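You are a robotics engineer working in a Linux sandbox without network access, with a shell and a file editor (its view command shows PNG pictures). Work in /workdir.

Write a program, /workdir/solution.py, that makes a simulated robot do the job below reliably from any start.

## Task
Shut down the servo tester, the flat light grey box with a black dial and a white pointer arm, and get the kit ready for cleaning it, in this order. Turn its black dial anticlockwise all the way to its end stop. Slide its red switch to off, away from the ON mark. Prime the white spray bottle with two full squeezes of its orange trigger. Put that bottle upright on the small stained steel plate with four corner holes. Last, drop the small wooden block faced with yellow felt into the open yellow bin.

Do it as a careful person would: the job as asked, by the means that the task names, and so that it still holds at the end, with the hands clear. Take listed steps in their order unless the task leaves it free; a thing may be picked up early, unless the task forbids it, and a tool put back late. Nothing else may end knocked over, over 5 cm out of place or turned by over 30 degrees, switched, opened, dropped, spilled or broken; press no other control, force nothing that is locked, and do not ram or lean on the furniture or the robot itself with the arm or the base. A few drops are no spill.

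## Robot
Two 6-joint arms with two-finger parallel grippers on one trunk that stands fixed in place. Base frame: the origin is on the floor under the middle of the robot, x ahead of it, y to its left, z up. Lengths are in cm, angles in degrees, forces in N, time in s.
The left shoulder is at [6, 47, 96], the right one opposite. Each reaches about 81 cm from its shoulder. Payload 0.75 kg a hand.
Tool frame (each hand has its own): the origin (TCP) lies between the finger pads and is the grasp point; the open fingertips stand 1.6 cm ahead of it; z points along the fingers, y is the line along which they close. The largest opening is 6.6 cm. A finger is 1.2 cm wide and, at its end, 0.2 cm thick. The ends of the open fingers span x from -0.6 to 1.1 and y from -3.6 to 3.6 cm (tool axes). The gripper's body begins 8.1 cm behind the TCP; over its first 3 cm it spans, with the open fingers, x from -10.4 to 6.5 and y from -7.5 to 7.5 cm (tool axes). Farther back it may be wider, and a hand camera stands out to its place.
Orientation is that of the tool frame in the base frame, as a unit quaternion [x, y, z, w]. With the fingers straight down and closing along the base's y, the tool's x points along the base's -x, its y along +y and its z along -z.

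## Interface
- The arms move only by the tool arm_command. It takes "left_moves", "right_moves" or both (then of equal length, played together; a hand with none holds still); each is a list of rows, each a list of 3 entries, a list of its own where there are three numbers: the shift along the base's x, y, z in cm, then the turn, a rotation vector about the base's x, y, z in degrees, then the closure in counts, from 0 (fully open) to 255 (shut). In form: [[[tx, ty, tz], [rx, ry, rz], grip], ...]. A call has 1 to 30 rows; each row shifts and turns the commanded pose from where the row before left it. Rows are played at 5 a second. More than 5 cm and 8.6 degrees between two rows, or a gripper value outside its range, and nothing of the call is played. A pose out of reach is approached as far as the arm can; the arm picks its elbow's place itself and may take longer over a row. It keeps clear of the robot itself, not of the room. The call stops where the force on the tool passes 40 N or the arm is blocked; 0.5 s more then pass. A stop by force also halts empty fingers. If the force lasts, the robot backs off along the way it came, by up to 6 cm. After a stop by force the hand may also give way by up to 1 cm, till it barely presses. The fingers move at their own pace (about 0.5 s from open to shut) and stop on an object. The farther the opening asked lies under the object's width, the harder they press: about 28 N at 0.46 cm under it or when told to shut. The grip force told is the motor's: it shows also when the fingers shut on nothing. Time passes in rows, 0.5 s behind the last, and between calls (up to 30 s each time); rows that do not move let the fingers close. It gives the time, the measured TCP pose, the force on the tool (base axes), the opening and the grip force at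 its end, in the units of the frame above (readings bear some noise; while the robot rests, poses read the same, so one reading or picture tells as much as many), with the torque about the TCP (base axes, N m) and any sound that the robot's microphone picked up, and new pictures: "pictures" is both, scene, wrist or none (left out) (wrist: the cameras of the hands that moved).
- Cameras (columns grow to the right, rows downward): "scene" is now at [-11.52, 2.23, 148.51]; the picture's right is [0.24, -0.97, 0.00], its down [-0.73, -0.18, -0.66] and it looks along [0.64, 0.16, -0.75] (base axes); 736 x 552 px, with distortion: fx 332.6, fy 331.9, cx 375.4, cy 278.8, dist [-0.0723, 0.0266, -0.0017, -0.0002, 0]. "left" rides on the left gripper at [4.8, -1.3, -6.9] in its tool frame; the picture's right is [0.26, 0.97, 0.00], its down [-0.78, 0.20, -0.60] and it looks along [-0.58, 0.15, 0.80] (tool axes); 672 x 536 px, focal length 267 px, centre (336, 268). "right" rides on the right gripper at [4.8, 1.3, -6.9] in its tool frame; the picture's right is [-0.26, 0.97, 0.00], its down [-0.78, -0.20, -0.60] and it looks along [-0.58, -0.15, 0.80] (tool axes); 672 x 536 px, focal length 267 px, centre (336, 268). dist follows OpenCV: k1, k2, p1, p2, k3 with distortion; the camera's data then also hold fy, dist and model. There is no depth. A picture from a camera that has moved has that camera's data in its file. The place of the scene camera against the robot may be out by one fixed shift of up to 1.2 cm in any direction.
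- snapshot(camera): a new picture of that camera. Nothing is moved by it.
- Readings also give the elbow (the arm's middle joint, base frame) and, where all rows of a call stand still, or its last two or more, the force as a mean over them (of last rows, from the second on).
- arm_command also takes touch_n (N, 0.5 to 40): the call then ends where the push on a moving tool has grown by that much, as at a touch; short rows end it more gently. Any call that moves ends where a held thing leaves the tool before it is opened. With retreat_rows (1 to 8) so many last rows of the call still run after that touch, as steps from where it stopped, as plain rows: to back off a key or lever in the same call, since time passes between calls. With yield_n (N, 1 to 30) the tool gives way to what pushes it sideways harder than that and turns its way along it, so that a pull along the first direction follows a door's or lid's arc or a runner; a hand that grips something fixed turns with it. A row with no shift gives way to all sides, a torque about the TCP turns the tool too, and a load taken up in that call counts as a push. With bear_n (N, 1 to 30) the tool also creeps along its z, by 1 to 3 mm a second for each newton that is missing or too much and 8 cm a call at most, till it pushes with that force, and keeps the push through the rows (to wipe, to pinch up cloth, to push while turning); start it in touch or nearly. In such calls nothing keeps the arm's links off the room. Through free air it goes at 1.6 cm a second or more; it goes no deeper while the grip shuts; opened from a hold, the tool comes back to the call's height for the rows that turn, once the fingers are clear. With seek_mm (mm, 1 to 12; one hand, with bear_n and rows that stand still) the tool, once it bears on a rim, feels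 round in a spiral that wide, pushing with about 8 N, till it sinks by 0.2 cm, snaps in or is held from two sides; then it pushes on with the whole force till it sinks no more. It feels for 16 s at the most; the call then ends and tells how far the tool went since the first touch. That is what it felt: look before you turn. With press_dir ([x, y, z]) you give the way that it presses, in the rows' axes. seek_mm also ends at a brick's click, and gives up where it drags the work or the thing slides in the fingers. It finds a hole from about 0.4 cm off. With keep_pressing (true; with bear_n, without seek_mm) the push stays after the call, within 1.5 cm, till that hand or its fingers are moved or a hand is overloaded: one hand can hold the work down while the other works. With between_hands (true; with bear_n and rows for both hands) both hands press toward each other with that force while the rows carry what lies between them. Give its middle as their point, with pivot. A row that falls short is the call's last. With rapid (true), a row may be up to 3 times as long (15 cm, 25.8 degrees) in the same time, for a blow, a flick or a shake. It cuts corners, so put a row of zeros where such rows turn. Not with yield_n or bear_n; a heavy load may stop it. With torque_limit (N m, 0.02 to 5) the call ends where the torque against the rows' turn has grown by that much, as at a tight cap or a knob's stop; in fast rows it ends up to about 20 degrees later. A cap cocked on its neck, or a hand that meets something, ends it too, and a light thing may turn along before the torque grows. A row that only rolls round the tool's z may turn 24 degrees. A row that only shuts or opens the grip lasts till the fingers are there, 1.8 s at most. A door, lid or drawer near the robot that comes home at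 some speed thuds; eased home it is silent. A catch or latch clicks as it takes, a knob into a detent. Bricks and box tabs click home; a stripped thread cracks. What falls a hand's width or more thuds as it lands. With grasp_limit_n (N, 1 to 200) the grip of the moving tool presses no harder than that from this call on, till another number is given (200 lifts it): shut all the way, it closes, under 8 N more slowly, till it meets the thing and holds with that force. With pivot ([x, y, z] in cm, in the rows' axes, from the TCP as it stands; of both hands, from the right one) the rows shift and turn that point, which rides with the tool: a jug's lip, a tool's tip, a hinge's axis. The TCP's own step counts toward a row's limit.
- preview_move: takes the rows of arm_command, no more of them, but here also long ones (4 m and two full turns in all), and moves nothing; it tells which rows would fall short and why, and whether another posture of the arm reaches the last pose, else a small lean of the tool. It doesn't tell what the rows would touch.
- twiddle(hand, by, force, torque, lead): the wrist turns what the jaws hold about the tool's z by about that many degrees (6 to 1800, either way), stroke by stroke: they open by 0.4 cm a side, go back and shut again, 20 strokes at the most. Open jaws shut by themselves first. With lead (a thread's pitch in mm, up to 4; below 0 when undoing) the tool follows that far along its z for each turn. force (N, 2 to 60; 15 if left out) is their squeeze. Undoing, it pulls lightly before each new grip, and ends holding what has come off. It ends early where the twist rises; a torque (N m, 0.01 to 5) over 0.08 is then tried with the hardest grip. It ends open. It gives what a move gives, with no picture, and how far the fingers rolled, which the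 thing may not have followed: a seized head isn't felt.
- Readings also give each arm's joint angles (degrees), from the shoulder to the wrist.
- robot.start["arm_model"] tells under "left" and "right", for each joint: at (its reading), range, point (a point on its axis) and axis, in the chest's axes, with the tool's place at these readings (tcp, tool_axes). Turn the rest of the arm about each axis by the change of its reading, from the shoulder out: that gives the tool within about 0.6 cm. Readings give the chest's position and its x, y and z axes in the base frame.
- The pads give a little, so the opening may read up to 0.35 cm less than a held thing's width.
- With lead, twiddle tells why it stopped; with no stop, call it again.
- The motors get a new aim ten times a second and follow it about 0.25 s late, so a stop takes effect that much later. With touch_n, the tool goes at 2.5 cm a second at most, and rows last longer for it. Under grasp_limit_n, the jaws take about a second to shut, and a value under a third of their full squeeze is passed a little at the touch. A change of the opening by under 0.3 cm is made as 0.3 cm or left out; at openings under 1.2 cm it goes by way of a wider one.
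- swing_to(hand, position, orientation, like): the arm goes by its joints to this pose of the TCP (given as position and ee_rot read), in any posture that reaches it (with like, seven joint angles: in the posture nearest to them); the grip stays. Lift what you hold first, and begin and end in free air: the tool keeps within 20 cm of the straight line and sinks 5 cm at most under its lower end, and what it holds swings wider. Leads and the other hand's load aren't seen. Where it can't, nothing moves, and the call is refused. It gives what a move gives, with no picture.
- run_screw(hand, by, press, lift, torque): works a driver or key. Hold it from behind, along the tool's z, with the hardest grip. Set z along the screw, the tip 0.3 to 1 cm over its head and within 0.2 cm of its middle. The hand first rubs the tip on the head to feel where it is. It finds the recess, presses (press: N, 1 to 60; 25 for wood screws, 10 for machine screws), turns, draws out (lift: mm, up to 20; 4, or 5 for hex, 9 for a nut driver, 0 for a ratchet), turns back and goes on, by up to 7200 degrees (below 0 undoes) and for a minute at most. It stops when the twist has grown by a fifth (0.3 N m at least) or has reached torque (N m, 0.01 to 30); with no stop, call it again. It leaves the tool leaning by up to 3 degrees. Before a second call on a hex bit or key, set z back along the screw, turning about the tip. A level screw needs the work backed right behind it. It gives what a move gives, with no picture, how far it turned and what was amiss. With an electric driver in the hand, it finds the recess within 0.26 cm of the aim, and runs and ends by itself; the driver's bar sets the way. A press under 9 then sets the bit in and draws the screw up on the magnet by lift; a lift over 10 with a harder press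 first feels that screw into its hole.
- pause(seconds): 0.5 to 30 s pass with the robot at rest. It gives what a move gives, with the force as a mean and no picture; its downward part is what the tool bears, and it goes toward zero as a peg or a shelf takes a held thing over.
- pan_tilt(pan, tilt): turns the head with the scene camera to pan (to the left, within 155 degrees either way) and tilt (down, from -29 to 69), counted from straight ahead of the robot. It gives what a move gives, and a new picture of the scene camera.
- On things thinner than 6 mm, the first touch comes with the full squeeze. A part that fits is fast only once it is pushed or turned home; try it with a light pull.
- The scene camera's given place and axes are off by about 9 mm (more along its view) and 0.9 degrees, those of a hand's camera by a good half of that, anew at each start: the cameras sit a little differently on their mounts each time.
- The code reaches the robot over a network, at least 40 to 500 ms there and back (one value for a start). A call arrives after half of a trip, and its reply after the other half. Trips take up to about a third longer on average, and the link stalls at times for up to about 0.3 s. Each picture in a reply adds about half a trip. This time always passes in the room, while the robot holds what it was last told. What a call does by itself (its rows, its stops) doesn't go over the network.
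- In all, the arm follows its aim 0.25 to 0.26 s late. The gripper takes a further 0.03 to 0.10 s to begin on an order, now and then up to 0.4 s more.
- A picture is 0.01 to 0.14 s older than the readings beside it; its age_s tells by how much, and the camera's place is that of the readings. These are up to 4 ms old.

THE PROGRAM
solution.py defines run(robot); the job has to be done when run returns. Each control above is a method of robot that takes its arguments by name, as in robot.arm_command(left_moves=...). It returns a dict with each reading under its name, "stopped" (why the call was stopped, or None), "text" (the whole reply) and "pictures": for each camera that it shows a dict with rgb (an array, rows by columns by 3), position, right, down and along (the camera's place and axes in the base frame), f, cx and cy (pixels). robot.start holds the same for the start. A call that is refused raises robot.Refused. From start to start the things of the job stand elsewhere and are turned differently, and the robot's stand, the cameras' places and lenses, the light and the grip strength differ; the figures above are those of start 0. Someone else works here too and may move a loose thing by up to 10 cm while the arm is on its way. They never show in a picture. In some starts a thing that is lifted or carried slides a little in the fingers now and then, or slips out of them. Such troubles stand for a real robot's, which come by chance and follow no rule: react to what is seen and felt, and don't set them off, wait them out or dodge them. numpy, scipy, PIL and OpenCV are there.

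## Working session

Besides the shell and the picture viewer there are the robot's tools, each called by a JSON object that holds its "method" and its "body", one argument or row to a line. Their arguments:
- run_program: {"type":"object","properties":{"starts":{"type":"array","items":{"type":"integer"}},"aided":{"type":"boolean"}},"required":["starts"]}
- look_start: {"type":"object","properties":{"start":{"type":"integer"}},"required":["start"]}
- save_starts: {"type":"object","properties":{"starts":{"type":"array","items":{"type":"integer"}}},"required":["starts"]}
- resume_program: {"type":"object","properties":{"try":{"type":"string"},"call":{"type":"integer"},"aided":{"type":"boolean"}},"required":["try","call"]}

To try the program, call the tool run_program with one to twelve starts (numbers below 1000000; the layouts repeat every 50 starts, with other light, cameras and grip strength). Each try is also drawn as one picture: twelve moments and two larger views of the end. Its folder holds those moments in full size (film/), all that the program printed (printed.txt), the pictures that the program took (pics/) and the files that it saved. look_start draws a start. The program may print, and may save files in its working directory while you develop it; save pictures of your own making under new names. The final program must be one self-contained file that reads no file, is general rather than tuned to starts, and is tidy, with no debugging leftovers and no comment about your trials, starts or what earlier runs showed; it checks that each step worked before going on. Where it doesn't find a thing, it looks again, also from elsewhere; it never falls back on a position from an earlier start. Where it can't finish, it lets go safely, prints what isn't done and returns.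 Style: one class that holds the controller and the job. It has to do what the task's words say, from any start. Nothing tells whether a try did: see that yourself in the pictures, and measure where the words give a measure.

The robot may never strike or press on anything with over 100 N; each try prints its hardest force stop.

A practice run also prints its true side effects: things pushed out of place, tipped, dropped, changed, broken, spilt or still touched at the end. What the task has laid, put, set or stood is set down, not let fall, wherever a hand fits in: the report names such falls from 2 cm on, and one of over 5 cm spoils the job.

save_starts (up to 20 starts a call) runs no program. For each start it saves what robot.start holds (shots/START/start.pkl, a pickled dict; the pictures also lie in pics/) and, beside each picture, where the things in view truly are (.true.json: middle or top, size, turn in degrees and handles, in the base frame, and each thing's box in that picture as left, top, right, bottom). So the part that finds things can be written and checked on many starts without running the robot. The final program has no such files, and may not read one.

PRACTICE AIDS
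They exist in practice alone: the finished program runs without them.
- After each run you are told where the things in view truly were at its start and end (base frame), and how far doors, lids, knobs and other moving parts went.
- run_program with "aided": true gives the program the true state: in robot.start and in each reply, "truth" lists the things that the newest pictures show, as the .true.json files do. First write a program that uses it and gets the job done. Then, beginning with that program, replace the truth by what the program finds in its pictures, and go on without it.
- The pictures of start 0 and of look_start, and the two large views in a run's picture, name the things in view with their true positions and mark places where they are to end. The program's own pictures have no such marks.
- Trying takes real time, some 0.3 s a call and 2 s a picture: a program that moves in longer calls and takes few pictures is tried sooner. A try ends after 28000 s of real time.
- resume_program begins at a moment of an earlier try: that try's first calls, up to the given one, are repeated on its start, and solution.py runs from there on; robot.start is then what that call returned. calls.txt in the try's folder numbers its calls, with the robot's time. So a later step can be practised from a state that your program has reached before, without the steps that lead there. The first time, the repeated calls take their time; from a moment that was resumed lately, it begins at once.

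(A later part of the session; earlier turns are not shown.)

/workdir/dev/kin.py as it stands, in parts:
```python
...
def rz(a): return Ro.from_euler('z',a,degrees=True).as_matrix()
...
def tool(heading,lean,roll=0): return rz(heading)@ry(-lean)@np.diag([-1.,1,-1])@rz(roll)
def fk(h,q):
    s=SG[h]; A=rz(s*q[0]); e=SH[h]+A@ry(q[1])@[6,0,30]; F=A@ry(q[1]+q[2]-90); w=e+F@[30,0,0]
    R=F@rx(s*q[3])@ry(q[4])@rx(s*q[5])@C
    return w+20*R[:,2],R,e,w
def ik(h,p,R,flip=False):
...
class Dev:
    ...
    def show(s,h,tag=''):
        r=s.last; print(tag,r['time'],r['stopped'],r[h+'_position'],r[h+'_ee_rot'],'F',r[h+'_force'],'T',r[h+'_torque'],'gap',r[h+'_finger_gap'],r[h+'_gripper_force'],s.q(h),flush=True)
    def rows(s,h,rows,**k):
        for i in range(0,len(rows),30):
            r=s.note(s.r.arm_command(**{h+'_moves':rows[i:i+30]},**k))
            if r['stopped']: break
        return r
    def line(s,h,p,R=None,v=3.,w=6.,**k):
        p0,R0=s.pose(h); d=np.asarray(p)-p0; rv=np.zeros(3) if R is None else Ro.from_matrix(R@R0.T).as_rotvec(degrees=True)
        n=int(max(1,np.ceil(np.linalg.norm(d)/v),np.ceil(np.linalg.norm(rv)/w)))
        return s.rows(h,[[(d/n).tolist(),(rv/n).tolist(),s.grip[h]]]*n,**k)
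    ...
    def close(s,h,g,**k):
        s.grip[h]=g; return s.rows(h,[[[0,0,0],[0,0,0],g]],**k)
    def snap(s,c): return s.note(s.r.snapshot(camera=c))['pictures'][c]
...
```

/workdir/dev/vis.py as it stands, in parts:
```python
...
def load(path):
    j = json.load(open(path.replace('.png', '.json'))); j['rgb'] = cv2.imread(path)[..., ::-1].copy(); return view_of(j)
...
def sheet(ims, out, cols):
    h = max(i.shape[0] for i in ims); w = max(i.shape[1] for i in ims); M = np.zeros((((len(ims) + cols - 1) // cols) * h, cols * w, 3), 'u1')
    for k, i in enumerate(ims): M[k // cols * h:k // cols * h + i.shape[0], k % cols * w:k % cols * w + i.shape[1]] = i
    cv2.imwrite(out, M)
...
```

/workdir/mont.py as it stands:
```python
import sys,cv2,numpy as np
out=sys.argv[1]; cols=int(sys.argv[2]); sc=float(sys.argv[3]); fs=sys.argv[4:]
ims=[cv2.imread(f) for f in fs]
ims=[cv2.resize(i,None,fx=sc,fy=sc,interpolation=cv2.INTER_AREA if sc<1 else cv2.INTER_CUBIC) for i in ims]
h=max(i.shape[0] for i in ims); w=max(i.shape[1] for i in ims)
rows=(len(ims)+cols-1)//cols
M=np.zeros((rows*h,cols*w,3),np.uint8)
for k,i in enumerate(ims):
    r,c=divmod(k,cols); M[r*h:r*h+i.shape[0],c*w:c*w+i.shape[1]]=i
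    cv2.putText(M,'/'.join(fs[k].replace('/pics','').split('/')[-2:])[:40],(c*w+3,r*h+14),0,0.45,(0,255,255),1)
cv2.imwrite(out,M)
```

```bash
cd /workdir; cat > dev/t_lag.py <<'EOF'
import sys,pickle; sys.path.insert(0,'/workdir/dev')
from kin import *
np.set_printoptions(linewidth=200,suppress=True,precision=2,floatmode='fixed',sign=' ')
log=pickle.load(open(sys.argv[1],'rb')); prev=None
for h,kind,t,qc,q,F,pose in log[int(sys.argv[2]):int(sys.argv[3])]:
    qi=ik(h,*pose)
    if prev is None: prev=(qc,qi)
    print(kind[0],'%5.1f'%t,'dq',qi-prev[1],'lag',qc-qi,'q-ik',(q-qi)[:3],np.array(F).round(1)); prev=(qc,qi)
EOF
python dev/t_lag.py runs/007_start8/log.pkl 0 62
```

```text
s   1.8 dq [ 0.00  0.00  0.00  0.00  0.00  0.00] lag [-0.42 -1.69  0.29  0.08 -0.33 -0.43] q-ik [-0.02  0.12 -0.11] [ 14.00   2.30   4.90]
p   5.5 dq [-0.22 -0.16  0.26 -0.00 -0.10 -0.11] lag [-0.20 -1.53  0.03  0.09 -0.23 -0.32] q-ik [ 0.00  0.07 -0.07] [ 12.10   2.20   3.50]
m   6.7 dq [ 0.04  0.51 -0.77  1.85 -1.15 -0.60] lag [-0.18  0.21 -0.98  0.49 -0.03 -0.11] q-ik [-0.04  0.17 -0.10] [-11.40  -0.90  -4.70]
m   8.6 dq [ 1.31 -1.12  1.04 -3.87  1.90  0.39] lag [ 0.09 -1.37  0.01 -0.25  0.28  0.07] q-ik [ 0.05  0.08 -0.04] [ 12.90   0.90   1.40]
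m   9.8 dq [-2.11  0.41 -0.47  1.62 -2.51 -0.28] lag [-0.29  0.11 -0.75  0.26 -0.31 -0.32] q-ik [ 0.06 -0.02  0.03] [-10.50  -0.30  -5.00]
p  13.5 dq [ 0.00 -0.01 -0.12 -0.02 -0.09  0.00] lag [-0.29  0.13 -0.63  0.28 -0.21 -0.32] q-ik [ 0.06  0.09 -0.05] [-8.30  0.40 -2.70]
m  14.7 dq [-0.65 -0.91  1.47 -0.43  1.32  2.25] lag [-0.27 -1.60  0.14 -0.16  0.22  0.32] q-ik [ 0.11  0.09 -0.02] [ 14.10   2.60   2.90]
m  16.5 dq [ 3.50  0.42 -0.06 -0.27 -0.98  0.57] lag [ 0.01  0.30 -0.84  0.09 -0.43 -0.30] q-ik [ 0.01  0.18 -0.05] [-10.20  -1.90  -4.90]
m  17.8 dq [-1.90 -1.34 -0.09  2.34  1.75 -0.40] lag [-0.31 -1.40 -0.34  0.25  0.08 -0.17] q-ik [ 0.01  0.02 -0.06] [ 7.50  1.60 -3.50]
m  19.6 dq [-2.35  0.49 -0.35 -3.35  0.13 -0.48] lag [-0.34  0.17 -0.82  0.03  0.10 -0.01] q-ik [-0.04  0.13 -0.12] [-10.10   1.80  -6.30]
p  23.2 dq [ 0.00 -0.01 -0.09 -0.12 -0.01  0.01] lag [-0.35  0.17 -0.73  0.15  0.11 -0.02] q-ik [-0.04  0.13 -0.13] [-8.10  1.60 -5.10]
m  25.1 dq [ 2.47 -0.01  1.13  2.08 -0.12 -0.21] lag [-0.05 -1.16  0.04  0.31 -0.43 -0.30] q-ik [-0.01  0.14 -0.06] [ 13.40   0.70   5.00]
m  26.3 dq [-1.91  1.33  0.02  1.32 -1.80  0.01] lag [-0.37  0.31 -0.75  0.38 -0.23 -0.07] q-ik [-0.00  0.12 -0.07] [-9.80  0.50 -3.80]
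m  28.1 dq [-0.10 -1.87  0.21  0.52  3.02 -1.47] lag [-0.05 -1.51 -0.10  0.23  0.17 -0.25] q-ik [ 0.09  0.09 -0.08] [10.70 -1.10  0.10]
m  29.4 dq [ 0.27 -0.36 -0.29 -0.52  0.00 -0.83] lag [ 0.09 -1.52 -0.86  0.04 -0.03 -0.37] q-ik [ 0.02  0.05 -0.09] [ 1.80 -1.00 -8.10]
p  33.0 dq [ 0.10 -0.19 -0.11 -0.02 -0.04 -0.01] lag [-0.01 -1.33 -0.74  0.06  0.01 -0.36] q-ik [ 0.02  0.14 -0.17] [ 3.50  0.40 -5.80]
m  34.3 dq [-0.25  1.35  0.17  0.94 -3.19  0.29] lag [-0.05  0.48 -0.11  0.33 -0.23  0.35] q-ik [-0.03  0.09 -0.14] [-0.40 -0.10  6.50]
m  36.1 dq [ 3.16  0.12 -0.40 -4.29  2.15  2.31] lag [ 0.19 -0.73 -0.79 -0.07  0.24  0.23] q-ik [ 0.02  0.06 -0.04] [-3.10 -1.30 -8.00]
m  37.5 dq [ 0.07  1.23 -0.02  0.88  0.37 -3.20] lag [-0.22  0.36 -0.42  0.15  0.34 -0.11] q-ik [-0.06  0.13 -0.02] [-3.80 -0.30  0.70]
m  39.3 dq [-0.61 -1.29  0.01  0.49 -1.28  1.07] lag [-0.46 -1.33 -0.45  0.13 -0.02 -0.18] q-ik [-0.05  0.12 -0.03] [ 10.80   1.00   2.00]
p  42.9 dq [-0.04 -0.03 -0.02  0.00  0.04  0.07] lag [-0.42 -1.30 -0.43  0.13 -0.06 -0.25] q-ik [-0.01  0.05 -0.02] [ 7.90  1.60  0.80]
m  44.8 dq [-0.48 -0.06 -0.79 -0.33 -0.27  0.01] lag [-0.28 -0.96 -0.67  0.08 -0.06 -0.00] q-ik [-0.03  0.11 -0.02] [-3.50  0.20 -7.20]
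m  46.0 dq [-1.24  0.04 -0.04  1.66  0.67  0.11] lag [-0.44  0.09 -0.67  0.14  0.20 -0.09] q-ik [ 0.00  0.08 -0.08] [-10.20   0.10  -5.40]
m  47.8 dq [ 1.36  0.14  0.17 -0.88  0.10 -0.17] lag [ 0.02 -0.05  0.19  0.10 -0.17 -0.48] q-ik [ 0.04  0.04 -0.06] [ 1.70 -0.60  4.70]
m  49.1 dq [ 0.28 -0.05 -0.29 -0.54 -0.65  0.56] lag [ 0.05 -0.93 -0.85 -0.00 -0.20  0.32] q-ik [ 0.06  0.09 -0.07] [-0.90 -1.30 -5.30]
p  52.7 dq [ 0.16 -0.06 -0.15 -0.15 -0.11  0.17] lag [-0.11 -0.87 -0.69  0.14 -0.09  0.15] q-ik [-0.09  0.15 -0.11] [ 0.40 -1.00 -3.30]
m  53.9 dq [-0.50 -0.02 -0.01  0.75  0.65 -0.34] lag [-0.32 -1.13 -0.40  0.23  0.24 -0.25] q-ik [ 0.01  0.17 -0.11] [ 6.30  1.60 -2.10]
m  55.7 dq [-0.41  0.23  0.59  0.04 -0.25 -0.18] lag [-0.18  0.35 -0.15  0.05 -0.03 -0.28] q-ik [ 0.02  0.14 -0.09] [ 0.20  1.30  6.70]
m  57.0 dq [-0.91  0.08 -0.47 -0.38 -0.04  0.38] lag [-0.41 -1.26 -0.74  0.31 -0.32 -0.16] q-ik [-0.07  0.06 -0.02] [-1.20  0.60 -5.60]
m  58.8 dq [ 1.33  0.10  0.26  1.22  0.23  0.19] lag [ 0.33  0.01  0.22  0.17  0.13  0.47] q-ik [-0.00  0.05 -0.08] [ 1.10 -1.40  5.00]
p  62.4 dq [ 0.18  0.01  0.13  0.02  0.09  0.17] lag [ 0.15  0.00  0.09  0.14  0.04  0.29] q-ik [ 0.02  0.15 -0.11] [-1.40 -0.70  2.40]
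s  64.0 dq [ -2.56  33.07 -35.46  -1.71 -22.58  -2.08] lag [-0.19 -0.10 -0.86 -0.02 -0.51 -0.07] q-ik [-0.01  0.18 -0.15] [-16.50   0.30  -4.70]
p  67.6 dq [-0.01  0.26 -0.50 -0.03 -0.00  0.11] lag [-0.17 -0.35 -0.35  0.02 -0.50 -0.18] q-ik [-0.00  0.12 -0.05] [-14.10  -0.10  -3.80]
m  68.9 dq [ 0.54  0.07 -1.79  0.05 -1.57 -1.95] lag [ 0.24 -0.43 -0.68 -0.09 -0.37 -0.06] q-ik [-0.04  0.05  0.04] [-14.90  -1.60  -4.30]
m  70.7 dq [-0.45  1.27  0.22  1.04  1.17 -0.01] lag [-0.23 -0.27  0.19  0.27  0.02  0.03] q-ik [ 0.01  0.07 -0.08] [ 0.90  0.00  4.50]
m  71.9 dq [ 1.81  0.03  0.41  0.52 -1.58  2.48] lag [ 0.25 -2.22 -0.22  0.14 -0.40  0.47] q-ik [-0.00  0.04 -0.09] [ 15.80   0.20   3.70]
p  75.5 dq [ 0.03 -0.14  0.10  0.10 -0.09  0.00] lag [ 0.22 -2.09 -0.32  0.04 -0.32  0.46] q-ik [ 0.06  0.08 -0.09] [13.50 -0.20  0.80]
m  76.8 dq [-3.53 -0.06  0.02 -0.08  0.68  1.42] lag [-0.13 -2.08 -0.65  0.08  0.33  0.25] q-ik [-0.00  0.14 -0.11] [11.00  0.50 -1.10]
m  78.6 dq [ 1.79  0.01  0.93 -2.37  0.35  0.11] lag [ 0.26 -0.58 -0.13 -0.21  0.01 -0.04] q-ik [ 0.00  0.12 -0.14] [ 3.40 -0.50  4.00]
m  79.8 dq [-1.82  1.11  0.86  0.27  1.39 -2.83] lag [-0.04 -0.22  0.19 -0.22 -0.15 -0.00] q-ik [ 0.02  0.11 -0.09] [ 0.70 -0.70  5.40]
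m  81.7 dq [ 0.69 -0.15 -2.46  0.49  1.32 -0.30] lag [ 0.17 -2.49 -1.06 -0.05  0.18 -0.18] q-ik [ 0.03  0.07 -0.04] [ 6.50  0.40 -4.60]
p  85.3 dq [ 0.00 -0.19 -0.09  0.11 -0.06 -0.03] lag [ 0.16 -2.30 -0.96 -0.16  0.24 -0.15] q-ik [ 0.03  0.16 -0.14] [ 6.80 -0.80 -3.10]
m  87.1 dq [ 1.77 -0.37  0.53  1.68 -4.47  0.03] lag [ 0.23 -2.23 -0.53  0.22 -0.07 -0.09] q-ik [-0.04  0.13 -0.08] [ 19.70   0.60   3.40]
m  88.5 dq [ 1.21 -0.90  3.14 -1.16  3.18  1.33] lag [ 0.27 -2.24 -0.48 -0.12  0.70  0.21] q-ik [-0.06  0.13 -0.22] [ 20.30   1.20   2.40]
m  90.3 dq [-2.73  0.34 -3.61 -0.77 -1.22 -0.55] lag [-0.19 -0.08 -0.97 -0.15 -0.25 -0.00] q-ik [ 0.07  0.09 -0.10] [-18.40   0.00  -6.70]
m  91.6 dq [-1.13 -0.43  1.85 -0.57  1.75  0.53] lag [-0.23 -2.34 -0.14  0.13  0.10  0.11] q-ik [ 0.00  0.12 -0.05] [ 21.10   1.00   2.70]
p  95.2 dq [-0.01 -0.25  0.34 -0.14  0.03  0.14] lag [-0.22 -2.09 -0.49  0.27  0.07 -0.03] q-ik [ 0.02  0.17 -0.10] [ 16.90   0.80   1.00]
m  96.4 dq [ 3.12  0.38  0.24 -0.03 -0.13 -1.64] lag [ 0.33  0.08 -0.53 -0.20  0.16 -0.16] q-ik [-0.01  0.19 -0.13] [ 0.80 -0.40  6.30]
m  98.3 dq [-3.43  1.49 -0.19  2.11 -0.69  1.25] lag [-0.17 -0.26 -0.64  0.12 -0.42  0.39] q-ik [ 0.02  0.00  0.06] [-15.10  -0.10  -2.10]
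m  99.5 dq [-0.27 -1.73  0.54 -0.58 -2.42  1.80] lag [-0.11 -2.41 -0.51 -0.31  0.15  0.30] q-ik [-0.00  0.13 -0.18] [ 20.80   0.70   4.90]
m 101.3 dq [ 1.15 -0.12 -0.79 -0.06  0.92 -2.48] lag [ 0.24 -0.70 -1.45 -0.08  0.40 -0.36] q-ik [ 0.04  0.15 -0.19] [-10.50  -1.90  -5.80]
p 105.0 dq [ 0.11 -0.03 -0.34 -0.15  0.27  0.03] lag [ 0.14 -0.67 -1.10  0.07  0.13 -0.39] q-ik [ 0.04  0.18 -0.15] [-13.40  -0.90  -7.20]
m 106.8 dq [-0.01  0.05 -0.13 -0.13  0.42  1.20] lag [-0.11 -1.52 -0.86 -0.24  0.13  0.39] q-ik [ 0.05  0.13 -0.11] [ 0.90 -0.60 -4.40]
m 108.0 dq [ 1.96 -0.02  0.68  0.30  1.10 -1.28] lag [ 0.10 -0.02 -0.38  0.20  0.20 -0.57] q-ik [-0.02  0.15 -0.19] [ 2.30 -0.80  4.90]
m 109.9 dq [-1.93  0.05 -0.86 -0.22 -0.95 -0.23] lag [ 0.02 -1.11 -0.91 -0.17 -0.48  0.24] q-ik [ 0.01  0.10 -0.03] [-9.00 -0.20 -5.50]
m 111.1 dq [ 0.24 -0.07  0.85 -0.28  0.06  0.09] lag [ 0.19 -1.67 -0.21  0.23  0.30 -0.40] q-ik [-0.03  0.17 -0.19] [ 15.00   0.00   3.30]
p 114.7 dq [ 0.08 -0.01  0.07 -0.03  0.17  0.08] lag [ 0.11 -1.66 -0.28  0.26  0.13 -0.48] q-ik [-0.01  0.08 -0.05] [10.60 -0.20  0.80]
m 116.0 dq [ 0.16 -0.10 -0.51 -0.04 -1.03 -0.29] lag [ 0.29 -0.15 -1.17 -0.34 -0.25 -0.08] q-ik [ 0.03  0.18 -0.24] [-15.10  -1.10  -4.30]
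m 117.8 dq [ 0.11  0.02  0.33  0.32  0.00  0.14] lag [-0.33 -0.82 -0.76  0.54  0.46 -0.36] q-ik [-0.08  0.16 -0.17] [ 4.20  0.70  0.10]
m 119.0 dq [ 0.96  0.02 -0.95  0.63  1.48  0.07] lag [ 0.17 -1.68 -0.71  0.09  0.02  0.32] q-ik [ 0.06  0.14 -0.13] [-0.60 -0.90 -4.60]
m 120.9 dq [-1.17  0.03  0.14 -0.14 -0.52 -0.43] lag [-0.33 -0.93 -0.26  0.02 -0.26  0.13] q-ik [ 0.03  0.11 -0.07] [ 10.70   1.50   6.50]
p 124.5 dq [-0.01 -0.04  0.26 -0.15 -0.19  0.14] lag [-0.31 -0.90 -0.52  0.17 -0.06 -0.01] q-ik [-0.06  0.15 -0.13] [ 7.20  0.20  4.00]
```

```bash
cd /workdir; cat > dev/t_lag2.py <<'EOF'
import sys,pickle; sys.path.insert(0,'/workdir/dev')
from kin import *
np.set_printoptions(linewidth=200,suppress=True,precision=2,floatmode='fixed',sign=' ')
def jac(h,q):
    p,R=fk(h,q)[:2]; J=[]
    for e in np.eye(6):
        p2,R2=fk(h,q+.01*e)[:2]; J.append(np.r_[(p2-p)/100/np.radians(.01),Ro.from_matrix(R2@R.T).as_rotvec()/np.radians(.01)])
    return np.array(J)
for f in sys.argv[1:]:
  log=pickle.load(open(f,'rb'))
  for b in range(4):
    L=log[b*31:(b+1)*31]; h=L[0][0]; Q=np.array([ik(h,*l[6]) for l in L]); lag=np.array([l[3] for l in L])-Q; dq=np.diff(Q,axis=0,prepend=Q[:1])
    mv=np.array([l[1]=='move' for l in L])
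    hi=np.array([np.median(lag[mv&(dq[:,j]>.25),j]) for j in range(6)]); lo=np.array([np.median(lag[mv&(dq[:,j]<-.25),j]) for j in range(6)])
    sd=np.array([np.std(np.r_[lag[mv&(dq[:,j]>.25),j]-hi[j],lag[mv&(dq[:,j]<-.25),j]-lo[j]]) for j in range(6)])
    tau=np.array([jac(h,q)[:,:3]@np.array(l[5]) for q,l in zip(Q,L)])
    print(h,Q[0].round(0),'\n  bias',(hi+lo)/2,'band',(hi-lo)/2,'sd',sd)
    for j in range(3):
        c=np.polyfit(tau[:,j],lag[:,j],1); print('     j',j,'deg/Nm %.3f  zero %.2f  resid %.2f'%(c[0],c[1],np.std(lag[:,j]-np.polyval(c,tau[:,j]))))
EOF
python dev/t_lag2.py runs/007_start8/log.pkl runs/007_start3/log.pkl
```

```text
right [  5.00 -17.00 113.00  -0.00  86.00   5.00] 
  bias [-0.12 -0.58 -0.38  0.14  0.01 -0.03] band [ 0.19  0.88  0.42  0.10  0.22  0.18] sd [ 0.11  0.11  0.10  0.13  0.11  0.19]
     j 0 deg/Nm -0.608  zero -0.13  resid 0.13
     j 1 deg/Nm -0.379  zero -0.46  resid 0.66
     j 2 deg/Nm -0.117  zero -0.39  resid 0.19
right [ 3.00 15.00 78.00 -1.00 63.00  3.00] 
  bias [ 0.04 -1.25 -0.64  0.00 -0.06  0.11] band [ 0.21  1.04  0.34  0.14  0.19  0.19] sd [ 0.08  0.12  0.25  0.20  0.21  0.17]
     j 0 deg/Nm -0.445  zero -0.03  resid 0.13
     j 1 deg/Nm -0.120  zero -1.15  resid 0.85
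     j 2 deg/Nm -0.066  zero -0.61  resid 0.29
left [   1.00  -36.00  143.00  106.00   19.00 -110.00] 
  bias [-0.05 -0.35 -0.42  0.64  0.16 -0.47] band [ 0.11  0.67  0.59  0.07  0.08 -0.28] sd [ 0.22  0.16  0.15  0.68  0.40  0.57]
     j 0 deg/Nm -0.016  zero -0.03  resid 0.23
     j 1 deg/Nm -0.292  zero -0.34  resid 0.41
     j 2 deg/Nm -0.153  zero -0.42  resid 0.16
left [-61.00 -67.00 141.00  51.00  74.00 -60.00] 
  bias [ 0.12  0.11 -0.35  0.37 -0.17 -0.07] band [-0.22  0.66  0.41  0.15  0.08  0.11] sd [ 0.90  0.17  0.15  0.54  0.70  0.63]
     j 0 deg/Nm 0.398  zero -0.14  resid 0.76
     j 1 deg/Nm -0.420  zero 0.24  resid 0.37
     j 2 deg/Nm -0.159  zero -0.30  resid 0.17
right [  5.00 -17.00 113.00  -0.00  86.00   5.00] 
  bias [-0.08 -0.69 -0.33  0.16  0.00  0.02] band [ 0.08  0.72  0.34  0.19  0.21  0.07] sd [ 0.17  0.10  0.10  0.15  0.13  0.22]
     j 0 deg/Nm -0.211  zero -0.10  resid 0.14
     j 1 deg/Nm -0.350  zero -0.54  resid 0.58
     j 2 deg/Nm -0.090  zero -0.35  resid 0.21
right [ 3.00 15.00 78.00 -1.00 63.00  3.00] 
  bias [-0.00 -1.14 -0.73  0.03  0.01 -0.07] band [ 0.15  1.07  0.44  0.01  0.18  0.21] sd [ 0.14  0.12  0.22  0.22  0.20  0.23]
     j 0 deg/Nm -0.226  zero -0.01  resid 0.18
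     j 1 deg/Nm -0.150  zero -1.05  resid 0.83
     j 2 deg/Nm -0.080  zero -0.59  resid 0.32
left [   1.00  -36.00  143.00  103.00   20.00 -108.00] 
  bias [-0.01 -0.24 -0.39  0.60  0.02 -0.58] band [ 0.06  0.48  0.43 -0.27  0.34 -0.48] sd [ 0.28  0.12  0.14  0.67  0.40  0.59]
     j 0 deg/Nm -0.062  zero 0.04  resid 0.30
     j 1 deg/Nm -0.296  zero -0.38  resid 0.35
     j 2 deg/Nm -0.146  zero -0.42  resid 0.14
left [-60.00 -67.00 141.00  51.00  75.00 -60.00] 
  bias [ 0.46  0.25 -0.44  0.08 -0.57  0.39] band [ 0.28  0.41  0.35  0.05 -0.01 -0.03] sd [ 1.11  0.21  0.10  0.55  0.58  0.62]
     j 0 deg/Nm 0.800  zero 0.23  resid 0.91
     j 1 deg/Nm -0.415  zero 0.26  resid 0.27
     j 2 deg/Nm -0.137  zero -0.38  resid 0.14
```

```bash
cd /workdir; cat > solution.py <<'EOF'
import sys,pickle; sys.path.insert(0,'/workdir/dev')
from kin import *
def run(robot):
    D=Dev(robot); log=[]; rng=np.random.default_rng(1)
    for h,p,R in (('right',[32,-45,104],tool(0,0)),('right',[58,-45,104],tool(0,25)),('left',[40,20,117],tool(0,70)),('left',[45,30,104],tool(-20,30))):
        D.swing(h,p,R); q0=ik(h,np.array(p,float),R); qc=q0.copy(); log.append((h,'swing',D.last['time'],qc,D.q(h),D.last[h+'_force'],D.pose(h),D.last[h+'_torque']))
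        for i in range(30):
            q1=q0+rng.uniform(-1,1,6)*(2.5 if i<22 else 1.2); a=fk(h,qc); b=fk(h,q1); qc=q1; n=3
            D.rows(h,[[((b[0]-a[0])/n).tolist(),(Ro.from_matrix(b[1]@a[1].T).as_rotvec(degrees=True)/n).tolist(),0]]*n+[[[0,0,0],[0,0,0],0]]*(2*(i%2)))
            log.append((h,'move',D.last['time'],qc,D.q(h),D.last.get(h+'_mean force',D.last[h+'_force']),D.pose(h),D.last[h+'_torque']))
    pickle.dump(log,open('log.pkl','wb'))
    h='right'; D.swing('left',[25,55,112],tool(0,30)); D.swing(h,[25,-40,112],tool(0,30)); D.snap('scene')
    b=D.truth['flux remover bottle']; a=b['yaw']+180; n=rz(a)[:,0]; axis=np.array([*b['centre'][:2],90])-0.8*n
    R=tool(a-90,70); p=axis+1.5*n+[0,0,17.0]
    D.swing(h,p-10*R[:,2],R); D.settle(h,p-6*R[:,2],R); D.snap(h); D.settle(h,p-3*R[:,2],R); D.snap(h); D.show(h,'pre'); print(p)
    D.settle(h,p-0.3*R[:,2],R); D.snap(h); D.show(h,'in'); D.tell('in','flux remover bottle','flux remover bottle trigger')
    for k in range(2):
        D.close(h,255); D.show(h,'shut'); D.snap(h); print(D.last['text'][-60:]); D.tell('shut','flux remover bottle','flux remover bottle trigger')
        D.close(h,0); D.show(h,'open'); D.snap(h); print(D.last['text'][-60:]); D.tell('open','flux remover bottle','flux remover bottle trigger')
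    D.line(h,p-8*R[:,2]); D.snap(h); D.tell('out','flux remover bottle','flux remover bottle trigger')
EOF
```

```text
(no output)
```

{"method": "run_program", "body": {
  "starts": [8],
  "aided": true
}}

```text
start 8: the program ran to its end; ended at 205 s after 155 calls; force stops 0; side effects: none; picture: runs/008_start8/film.png
truly, at the start (base frame, cm): servo dial middle [42.4, -31.1, 94.3], turned to 80.0 degrees (shut 0.0, open 120.0); servo tester switch middle [40.6, -27.6, 93.8], slid to 1.0 (shut 0.0, open 1.0); flux remover bottle trigger middle [47.3, -6.0, 108.0], turned to -0.0 degrees (shut 0.0, open 20.0); flux remover bottle middle [47.3, -9.1, 101.2], turned -90.0 degrees; steel plate middle [46.1, 5.9, 90.2], turned -77.0 degrees; felt block middle [34.0, 7.3, 91.8], turned -83.0 degrees; parts bin middle [37.2, 32.4, 92.6], turned -72.0 degrees; sanding block middle [39.0, 51.0, 91.5], turned -85.0 degrees; sweep key middle [39.5, -34.2, 93.4], slid to -0.0 (shut 0.0, open 0.2); vice jaw middle [31.1, 72.0, 97.0], slid to 0.0 (shut 0.0, open 8.0); servo tester middle [43.0, -35.0, 92.7], turned -90.0 degrees; servo horn middle [43.6, -39.8, 95.8], turned to 20.1 degrees (shut -70.0, open 70.0); vice screw bar middle [23.6, 72.0, 94.6], turned to 0.0 degrees (shut 0.0, open 200.0); printed panel middle [52.0, 51.0, 90.6], turned -87.0 degrees; servo middle [60.6, 53.0, 92.0], turned -96.0 degrees; servo middle [60.6, 60.5, 92.0], turned -88.0 degrees
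truly, at the end (base frame, cm): flux remover bottle trigger middle [47.7, -4.5, 108.1], turned to -0.0 degrees (shut 0.0, open 20.0); flux remover bottle middle [47.3, -7.7, 101.4], turned -79.0 degrees; steel plate middle [46.1, 5.9, 90.2], turned -77.0 degrees; felt block middle [34.0, 7.3, 91.8], turned -83.0 degrees; parts bin middle [37.2, 32.4, 92.6], turned -72.0 degrees; vice jaw middle [31.1, 72.0, 97.0], slid to 0.0 (shut 0.0, open 8.0); vice screw bar middle [23.6, 72.0, 94.6], turned to 0.0 degrees (shut 0.0, open 200.0); sanding block middle [39.0, 51.0, 91.5], turned -85.0 degrees; servo tester middle [43.0, -35.0, 92.7], turned -90.0 degrees; screwdriver middle [65.6, -17.3, 90.6], turned -119.0 degrees; printed panel middle [52.0, 51.0, 90.6], turned -87.0 degrees; drive gear middle [60.5, 15.0, 90.7], turned -90.0 degrees; screwdriver middle [62.3, -34.8, 91.0], turned -145.0 degrees; servo middle [60.6, 53.0, 92.0], turned -96.0 degrees; servo middle [60.6, 60.5, 92.0], turned -88.0 degrees; left board plug middle [79.5, -15.5, 100.4], turned -90.0 degrees
truly, parts that move: servo dial turns from 0 (shut) to 120 (open) degrees: 80 at the start, 80 to 80 on the way, 80 at the end; servo tester switch slides from 0 (shut) to 10 (open) mm: 10 at the start, 10 to 10 on the way, 10 at the end; flux remover bottle trigger turns from 0 (shut) to 20 (open) degrees: -0 at the start, -0 to 20 on the way, -0 at the end; sweep key slides from 0 (shut) to 2 (open) mm: -0 at the start, -0 to -0 on the way, -0 at the end; vice jaw slides from 0 (shut) to 80 (open) mm: 0 at the start, 0 to 0 on the way, 0 at the end; servo horn turns from -70 (shut) to 70 (open) degrees: 20.1 at the start, 20 to 20.1 on the way, 20 at the end; vice screw bar turns from 0 (shut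) to 200 (open) degrees: 0 at the start, 0 to 0 on the way, 0 at the end; test key slides from 0 (shut) to 2 (open) mm: -0 at the start, -0 to -0 on the way, -0 at the end
pre 192.8 None [44.61, -8.34, 107.93] [-0.001, 0.82, -0.002, 0.572] F [-4.5, -9.4, -2.4] T [-0.03, -0.12, -0.05] gap 6.61 0.1 [ 62.8  17.2  88.4 -75.4  59.6  96.4]
[ 47.3  -8.4 107. ]
in 195.6 None [47.1, -8.41, 107.21] [0.0, 0.818, 0.001, 0.576] F [-6.4, -7.6, 0.2] T [-0.1, -0.11, -0.3] gap 6.58 0.0 [ 60.   19.7  86.4 -76.6  56.8  96.8]
    in flux remover bottle [47.6, -9.1, 101.3] {'yaw': -90.0, 'tilt': 2}
    in flux remover bottle trigger [47.8, -6.1, 108.1] {'now': -0.0}
shut 197.5 None [47.21, -8.49, 107.14] [-0.004, 0.818, -0.003, 0.575] F [-7.6, -11.3, 0.0] T [-0.12, -0.23, -0.16] gap 5.21 27.7 [ 59.8  19.8  86.3 -76.5  56.8  96.1]
], [0.0, 0.0, 1.0]]
head pan, tilt: [6.5, 47.4]
heard: click
    shut flux remover bottle [47.7, -8.5, 101.4] {'yaw': -89.0, 'tilt': 2}
    shut flux remover bottle trigger [47.8, -6.4, 108.2] {'now': 20.0}
open 198.8 None [47.19, -8.46, 107.1] [-0.004, 0.819, -0.002, 0.574] F [-5.3, -8.9, -0.2] T [-0.07, -0.09, -0.04] gap 6.61 0.1 [ 59.8  19.8  86.2 -76.3  56.8  96. ]
0.0, 1.0, 0.0], [0.0, 0.0, 1.0]]
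head pan, tilt: [6.5, 47.4]
    open flux remover bottle [47.7, -8.7, 101.4] {'yaw': -89.0, 'tilt': 3}
    open flux remover bottle trigger [47.8, -5.9, 108.3] {'now': -0.0}
shut 200.8 None [47.28, -8.5, 107.04] [-0.008, 0.819, -0.006, 0.574] F [-2.8, -2.5, 2.8] T [-0.33, 0.16, -0.38] gap 5.0 28.2 [ 59.7  19.9  86.2 -76.3  56.8  95.3]
], [0.0, 0.0, 1.0]]
head pan, tilt: [6.5, 47.4]
heard: click
    shut flux remover bottle [47.8, -8.1, 101.5] {'yaw': -88.0, 'tilt': 5}
    shut flux remover bottle trigger [47.9, -6.5, 108.5] {'now': 20.0}
open 203.1 None [47.25, -8.46, 107.04] [-0.009, 0.819, -0.006, 0.574] F [-1.5, -2.2, -0.8] T [-0.06, -0.09, 0.0] gap 6.61 0.0 [ 59.8  19.9  86.2 -76.3  56.7  95.3]
0.0, 1.0, 0.0], [0.0, 0.0, 1.0]]
head pan, tilt: [6.5, 47.4]
    open flux remover bottle [47.7, -8.4, 101.6] {'yaw': -88.0, 'tilt': 6}
    open flux remover bottle trigger [47.8, -6.0, 108.7] {'now': -0.0}
    out flux remover bottle [46.0, -7.9, 101.3] {'yaw': -79.0, 'tilt': 2}
    out flux remover bottle trigger [45.8, -4.8, 108.1] {'now': -0.0}
```

```bash
cd /workdir; sed -i 's/jac(h,q)\[:,:3\]@np.array(l\[5\])/jac(h,q)@np.r_[l[5],l[7]]/; s/for j in range(3):/for j in range(6):/' dev/t_lag2.py; python dev/t_lag2.py runs/008_start8/log.pkl; python mont.py m.png 3 0.8 $(ls runs/008_start8/pics/*_right.png | tail -8) $(ls runs/008_start8/pics/*_scene.png | tail -2 | head -1)
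```

```text
right [  5.00 -17.00 113.00  -0.00  86.00   5.00] 
  bias [-0.00 -0.65 -0.36  0.01 -0.10 -0.09] band [ 0.23  0.85  0.43  0.13  0.19  0.19] sd [ 0.11  0.12  0.13  0.14  0.13  0.17]
     j 0 deg/Nm -0.621  zero 0.01  resid 0.16
     j 1 deg/Nm -0.316  zero -0.49  resid 0.67
     j 2 deg/Nm -0.120  zero -0.36  resid 0.20
     j 3 deg/Nm 0.059  zero 0.01  resid 0.18
     j 4 deg/Nm -0.057  zero -0.09  resid 0.22
     j 5 deg/Nm -4.524  zero -0.05  resid 0.19
right [ 3.00 15.00 78.00 -1.00 63.00  3.00] 
  bias [ 0.03 -1.36 -0.43  0.02 -0.14  0.01] band [ 0.16  1.22  0.31  0.13  0.18  0.20] sd [ 0.08  0.20  0.23  0.17  0.24  0.23]
     j 0 deg/Nm -0.254  zero 0.01  resid 0.12
     j 1 deg/Nm -0.226  zero -1.15  resid 0.91
     j 2 deg/Nm -0.075  zero -0.48  resid 0.19
     j 3 deg/Nm -0.847  zero -0.01  resid 0.21
     j 4 deg/Nm -0.044  zero -0.07  resid 0.24
     j 5 deg/Nm -0.722  zero 0.04  resid 0.26
left [ 60.00  -9.00 104.00 -69.00  61.00  84.00] 
  bias [ 0.08 -0.86 -0.39 -0.33  0.00  0.07] band [ 0.14  0.88  0.42  0.11  0.30  0.14] sd [ 0.09  0.09  0.13  0.21  0.23  0.23]
     j 0 deg/Nm -0.032  zero 0.09  resid 0.17
     j 1 deg/Nm -0.332  zero -0.64  resid 0.40
     j 2 deg/Nm -0.140  zero -0.32  resid 0.14
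     j 3 deg/Nm -0.040  zero -0.37  resid 0.27
     j 4 deg/Nm -0.050  zero 0.04  resid 0.33
     j 5 deg/Nm -0.072  zero 0.13  resid 0.27
left [ 25.00  -6.00 106.00  -4.00  51.00   7.00] 
  bias [-0.05 -0.81 -0.31  0.02 -0.33 -0.10] band [ 0.12  1.01  0.44  0.06  0.26  0.20] sd [ 0.11  0.10  0.16  0.19  0.20  0.25]
     j 0 deg/Nm -0.291  zero -0.02  resid 0.13
     j 1 deg/Nm -0.217  zero -0.74  resid 0.64
     j 2 deg/Nm -0.101  zero -0.35  resid 0.17
     j 3 deg/Nm -0.317  zero 0.07  resid 0.22
     j 4 deg/Nm -0.008  zero -0.22  resid 0.28
     j 5 deg/Nm -1.458  zero -0.10  resid 0.30
```

View /workdir/m.png

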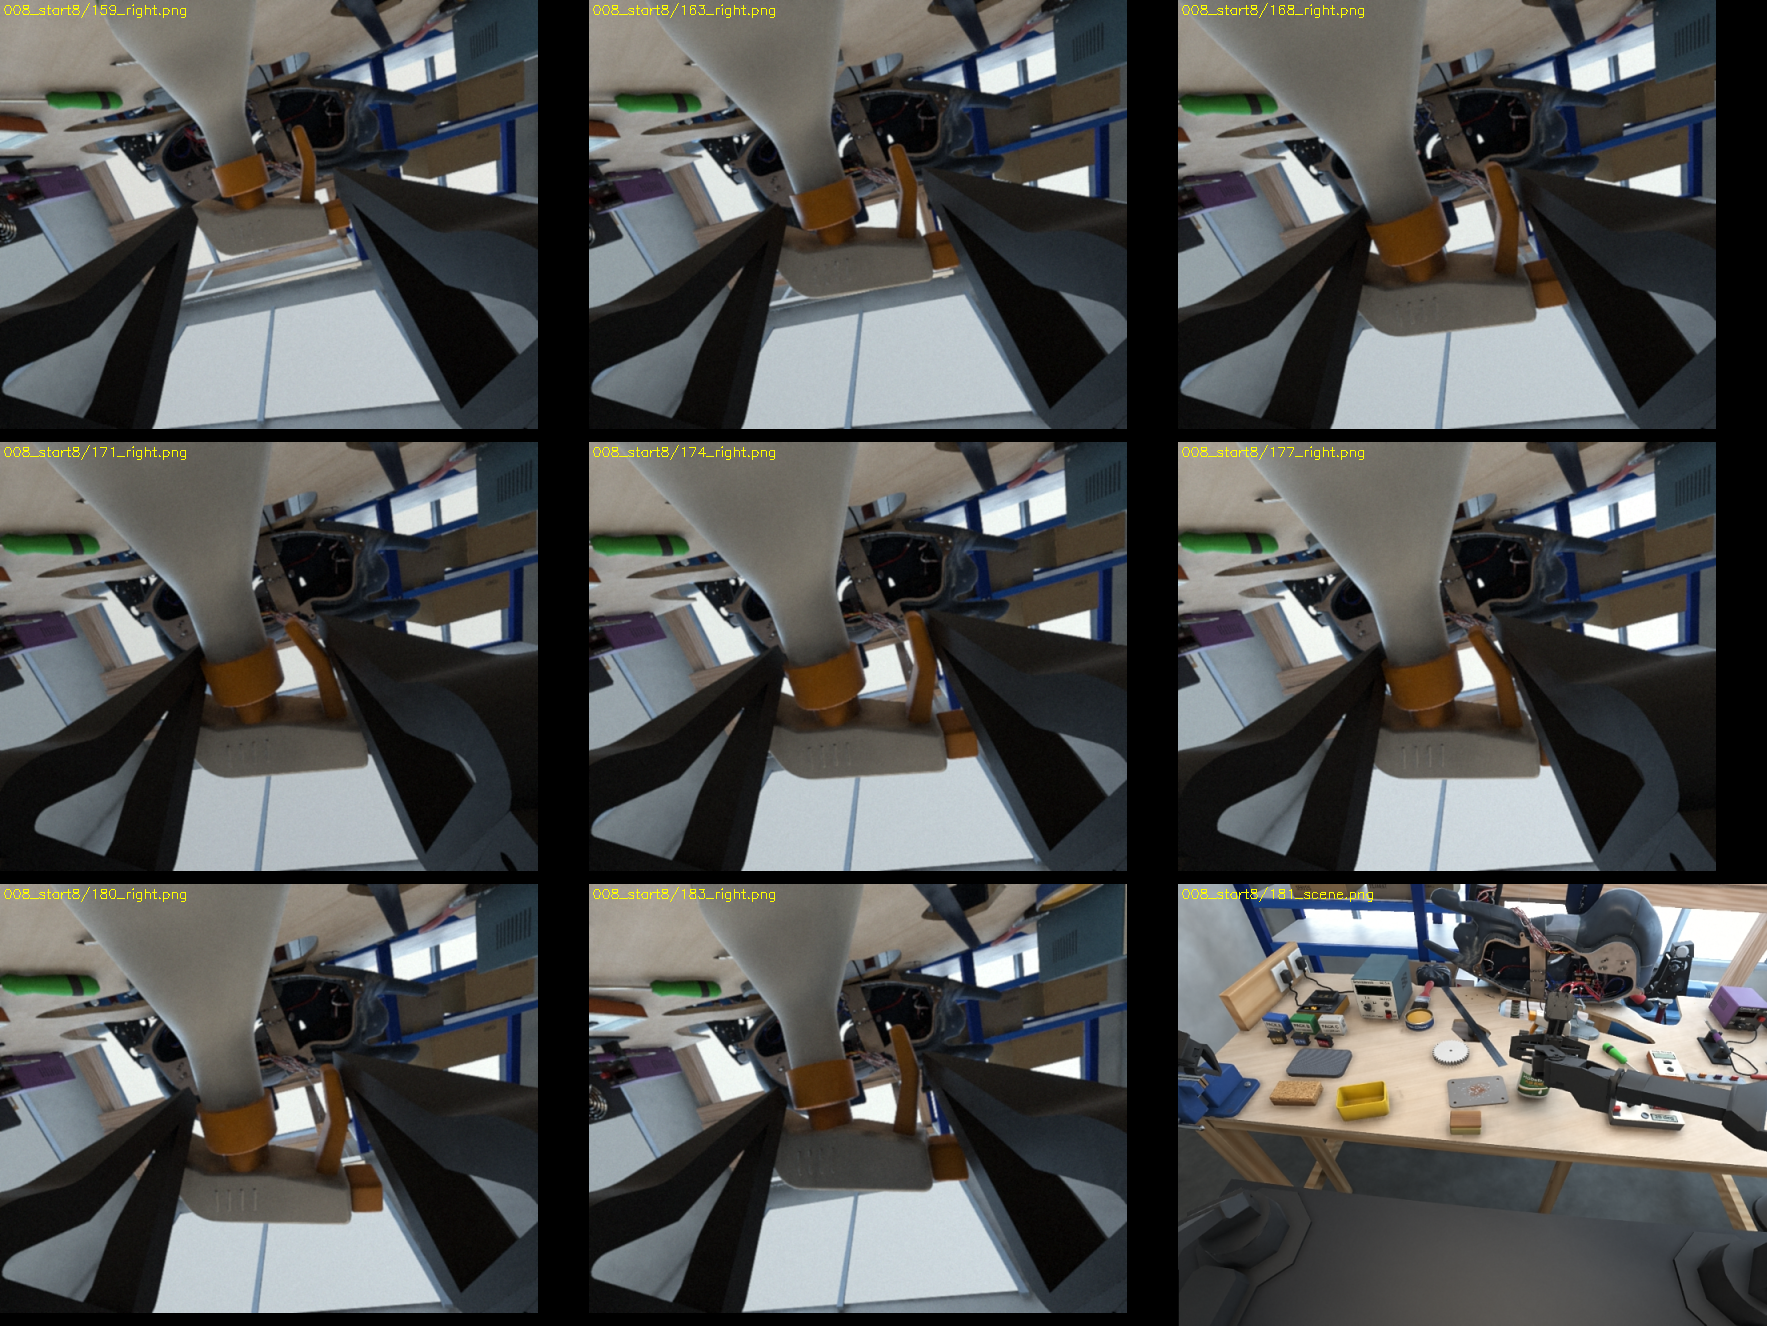

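```bash
cd /workdir; cat > dev/t_crop.py <<'EOF'
import sys,json,cv2,numpy as np
sys.path.insert(0,'/workdir/dev')
from vis import sheet
name=sys.argv[1]; cams=sys.argv[2].split(','); ims=[]; S=int(sys.argv[3])
for s in range(30):
  for c in cams:
    for t in json.load(open(f'shots/{s}/pics/000_{c}.true.json'))['things']:
        if t['name']==name:
            im=cv2.imread(f'shots/{s}/pics/000_{c}.png'); l,tp,r,b=t['box']; cx,cy=(l+r)//2,(tp+b)//2; h=int(max(r-l,b-tp)*.65)
            im=cv2.copyMakeBorder(im,200,200,200,200,0); o=cv2.resize(im[cy+200-h:cy+200+h,cx+200-h:cx+200+h],(S,S),interpolation=cv2.INTER_CUBIC); cv2.putText(o,f'{s}{c[0]}',(2,14),0,.5,(0,0,255)); ims.append(o)
sheet(ims[:int(sys.argv[5])],sys.argv[4],1800//S)
EOF
python dev/t_crop.py 'felt block' scene,left 180 m.png 50;  python dev/t_crop.py 'steel plate' scene 180 m2.png 30; python dev/t_crop.py 'parts bin' scene,left 180 m3.png 50
```

```text
Traceback (most recent call last):
  File "/workdir/dev/t_crop.py", line 9, in <module>
    im=cv2.imread(f'shots/{s}/pics/000_{c}.png'); l,tp,r,b=t['box']; cx,cy=(l+r)//2,(tp+b)//2; h=int(max(r-l,b-tp)*.65)
                                                           ~^^^^^^^
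KeyError: 'box'
Traceback (most recent call last):
  File "/workdir/dev/t_crop.py", line 9, in <module>
    im=cv2.imread(f'shots/{s}/pics/000_{c}.png'); l,tp,r,b=t['box']; cx,cy=(l+r)//2,(tp+b)//2; h=int(max(r-l,b-tp)*.65)
                                                           ~^^^^^^^
KeyError: 'box'
```

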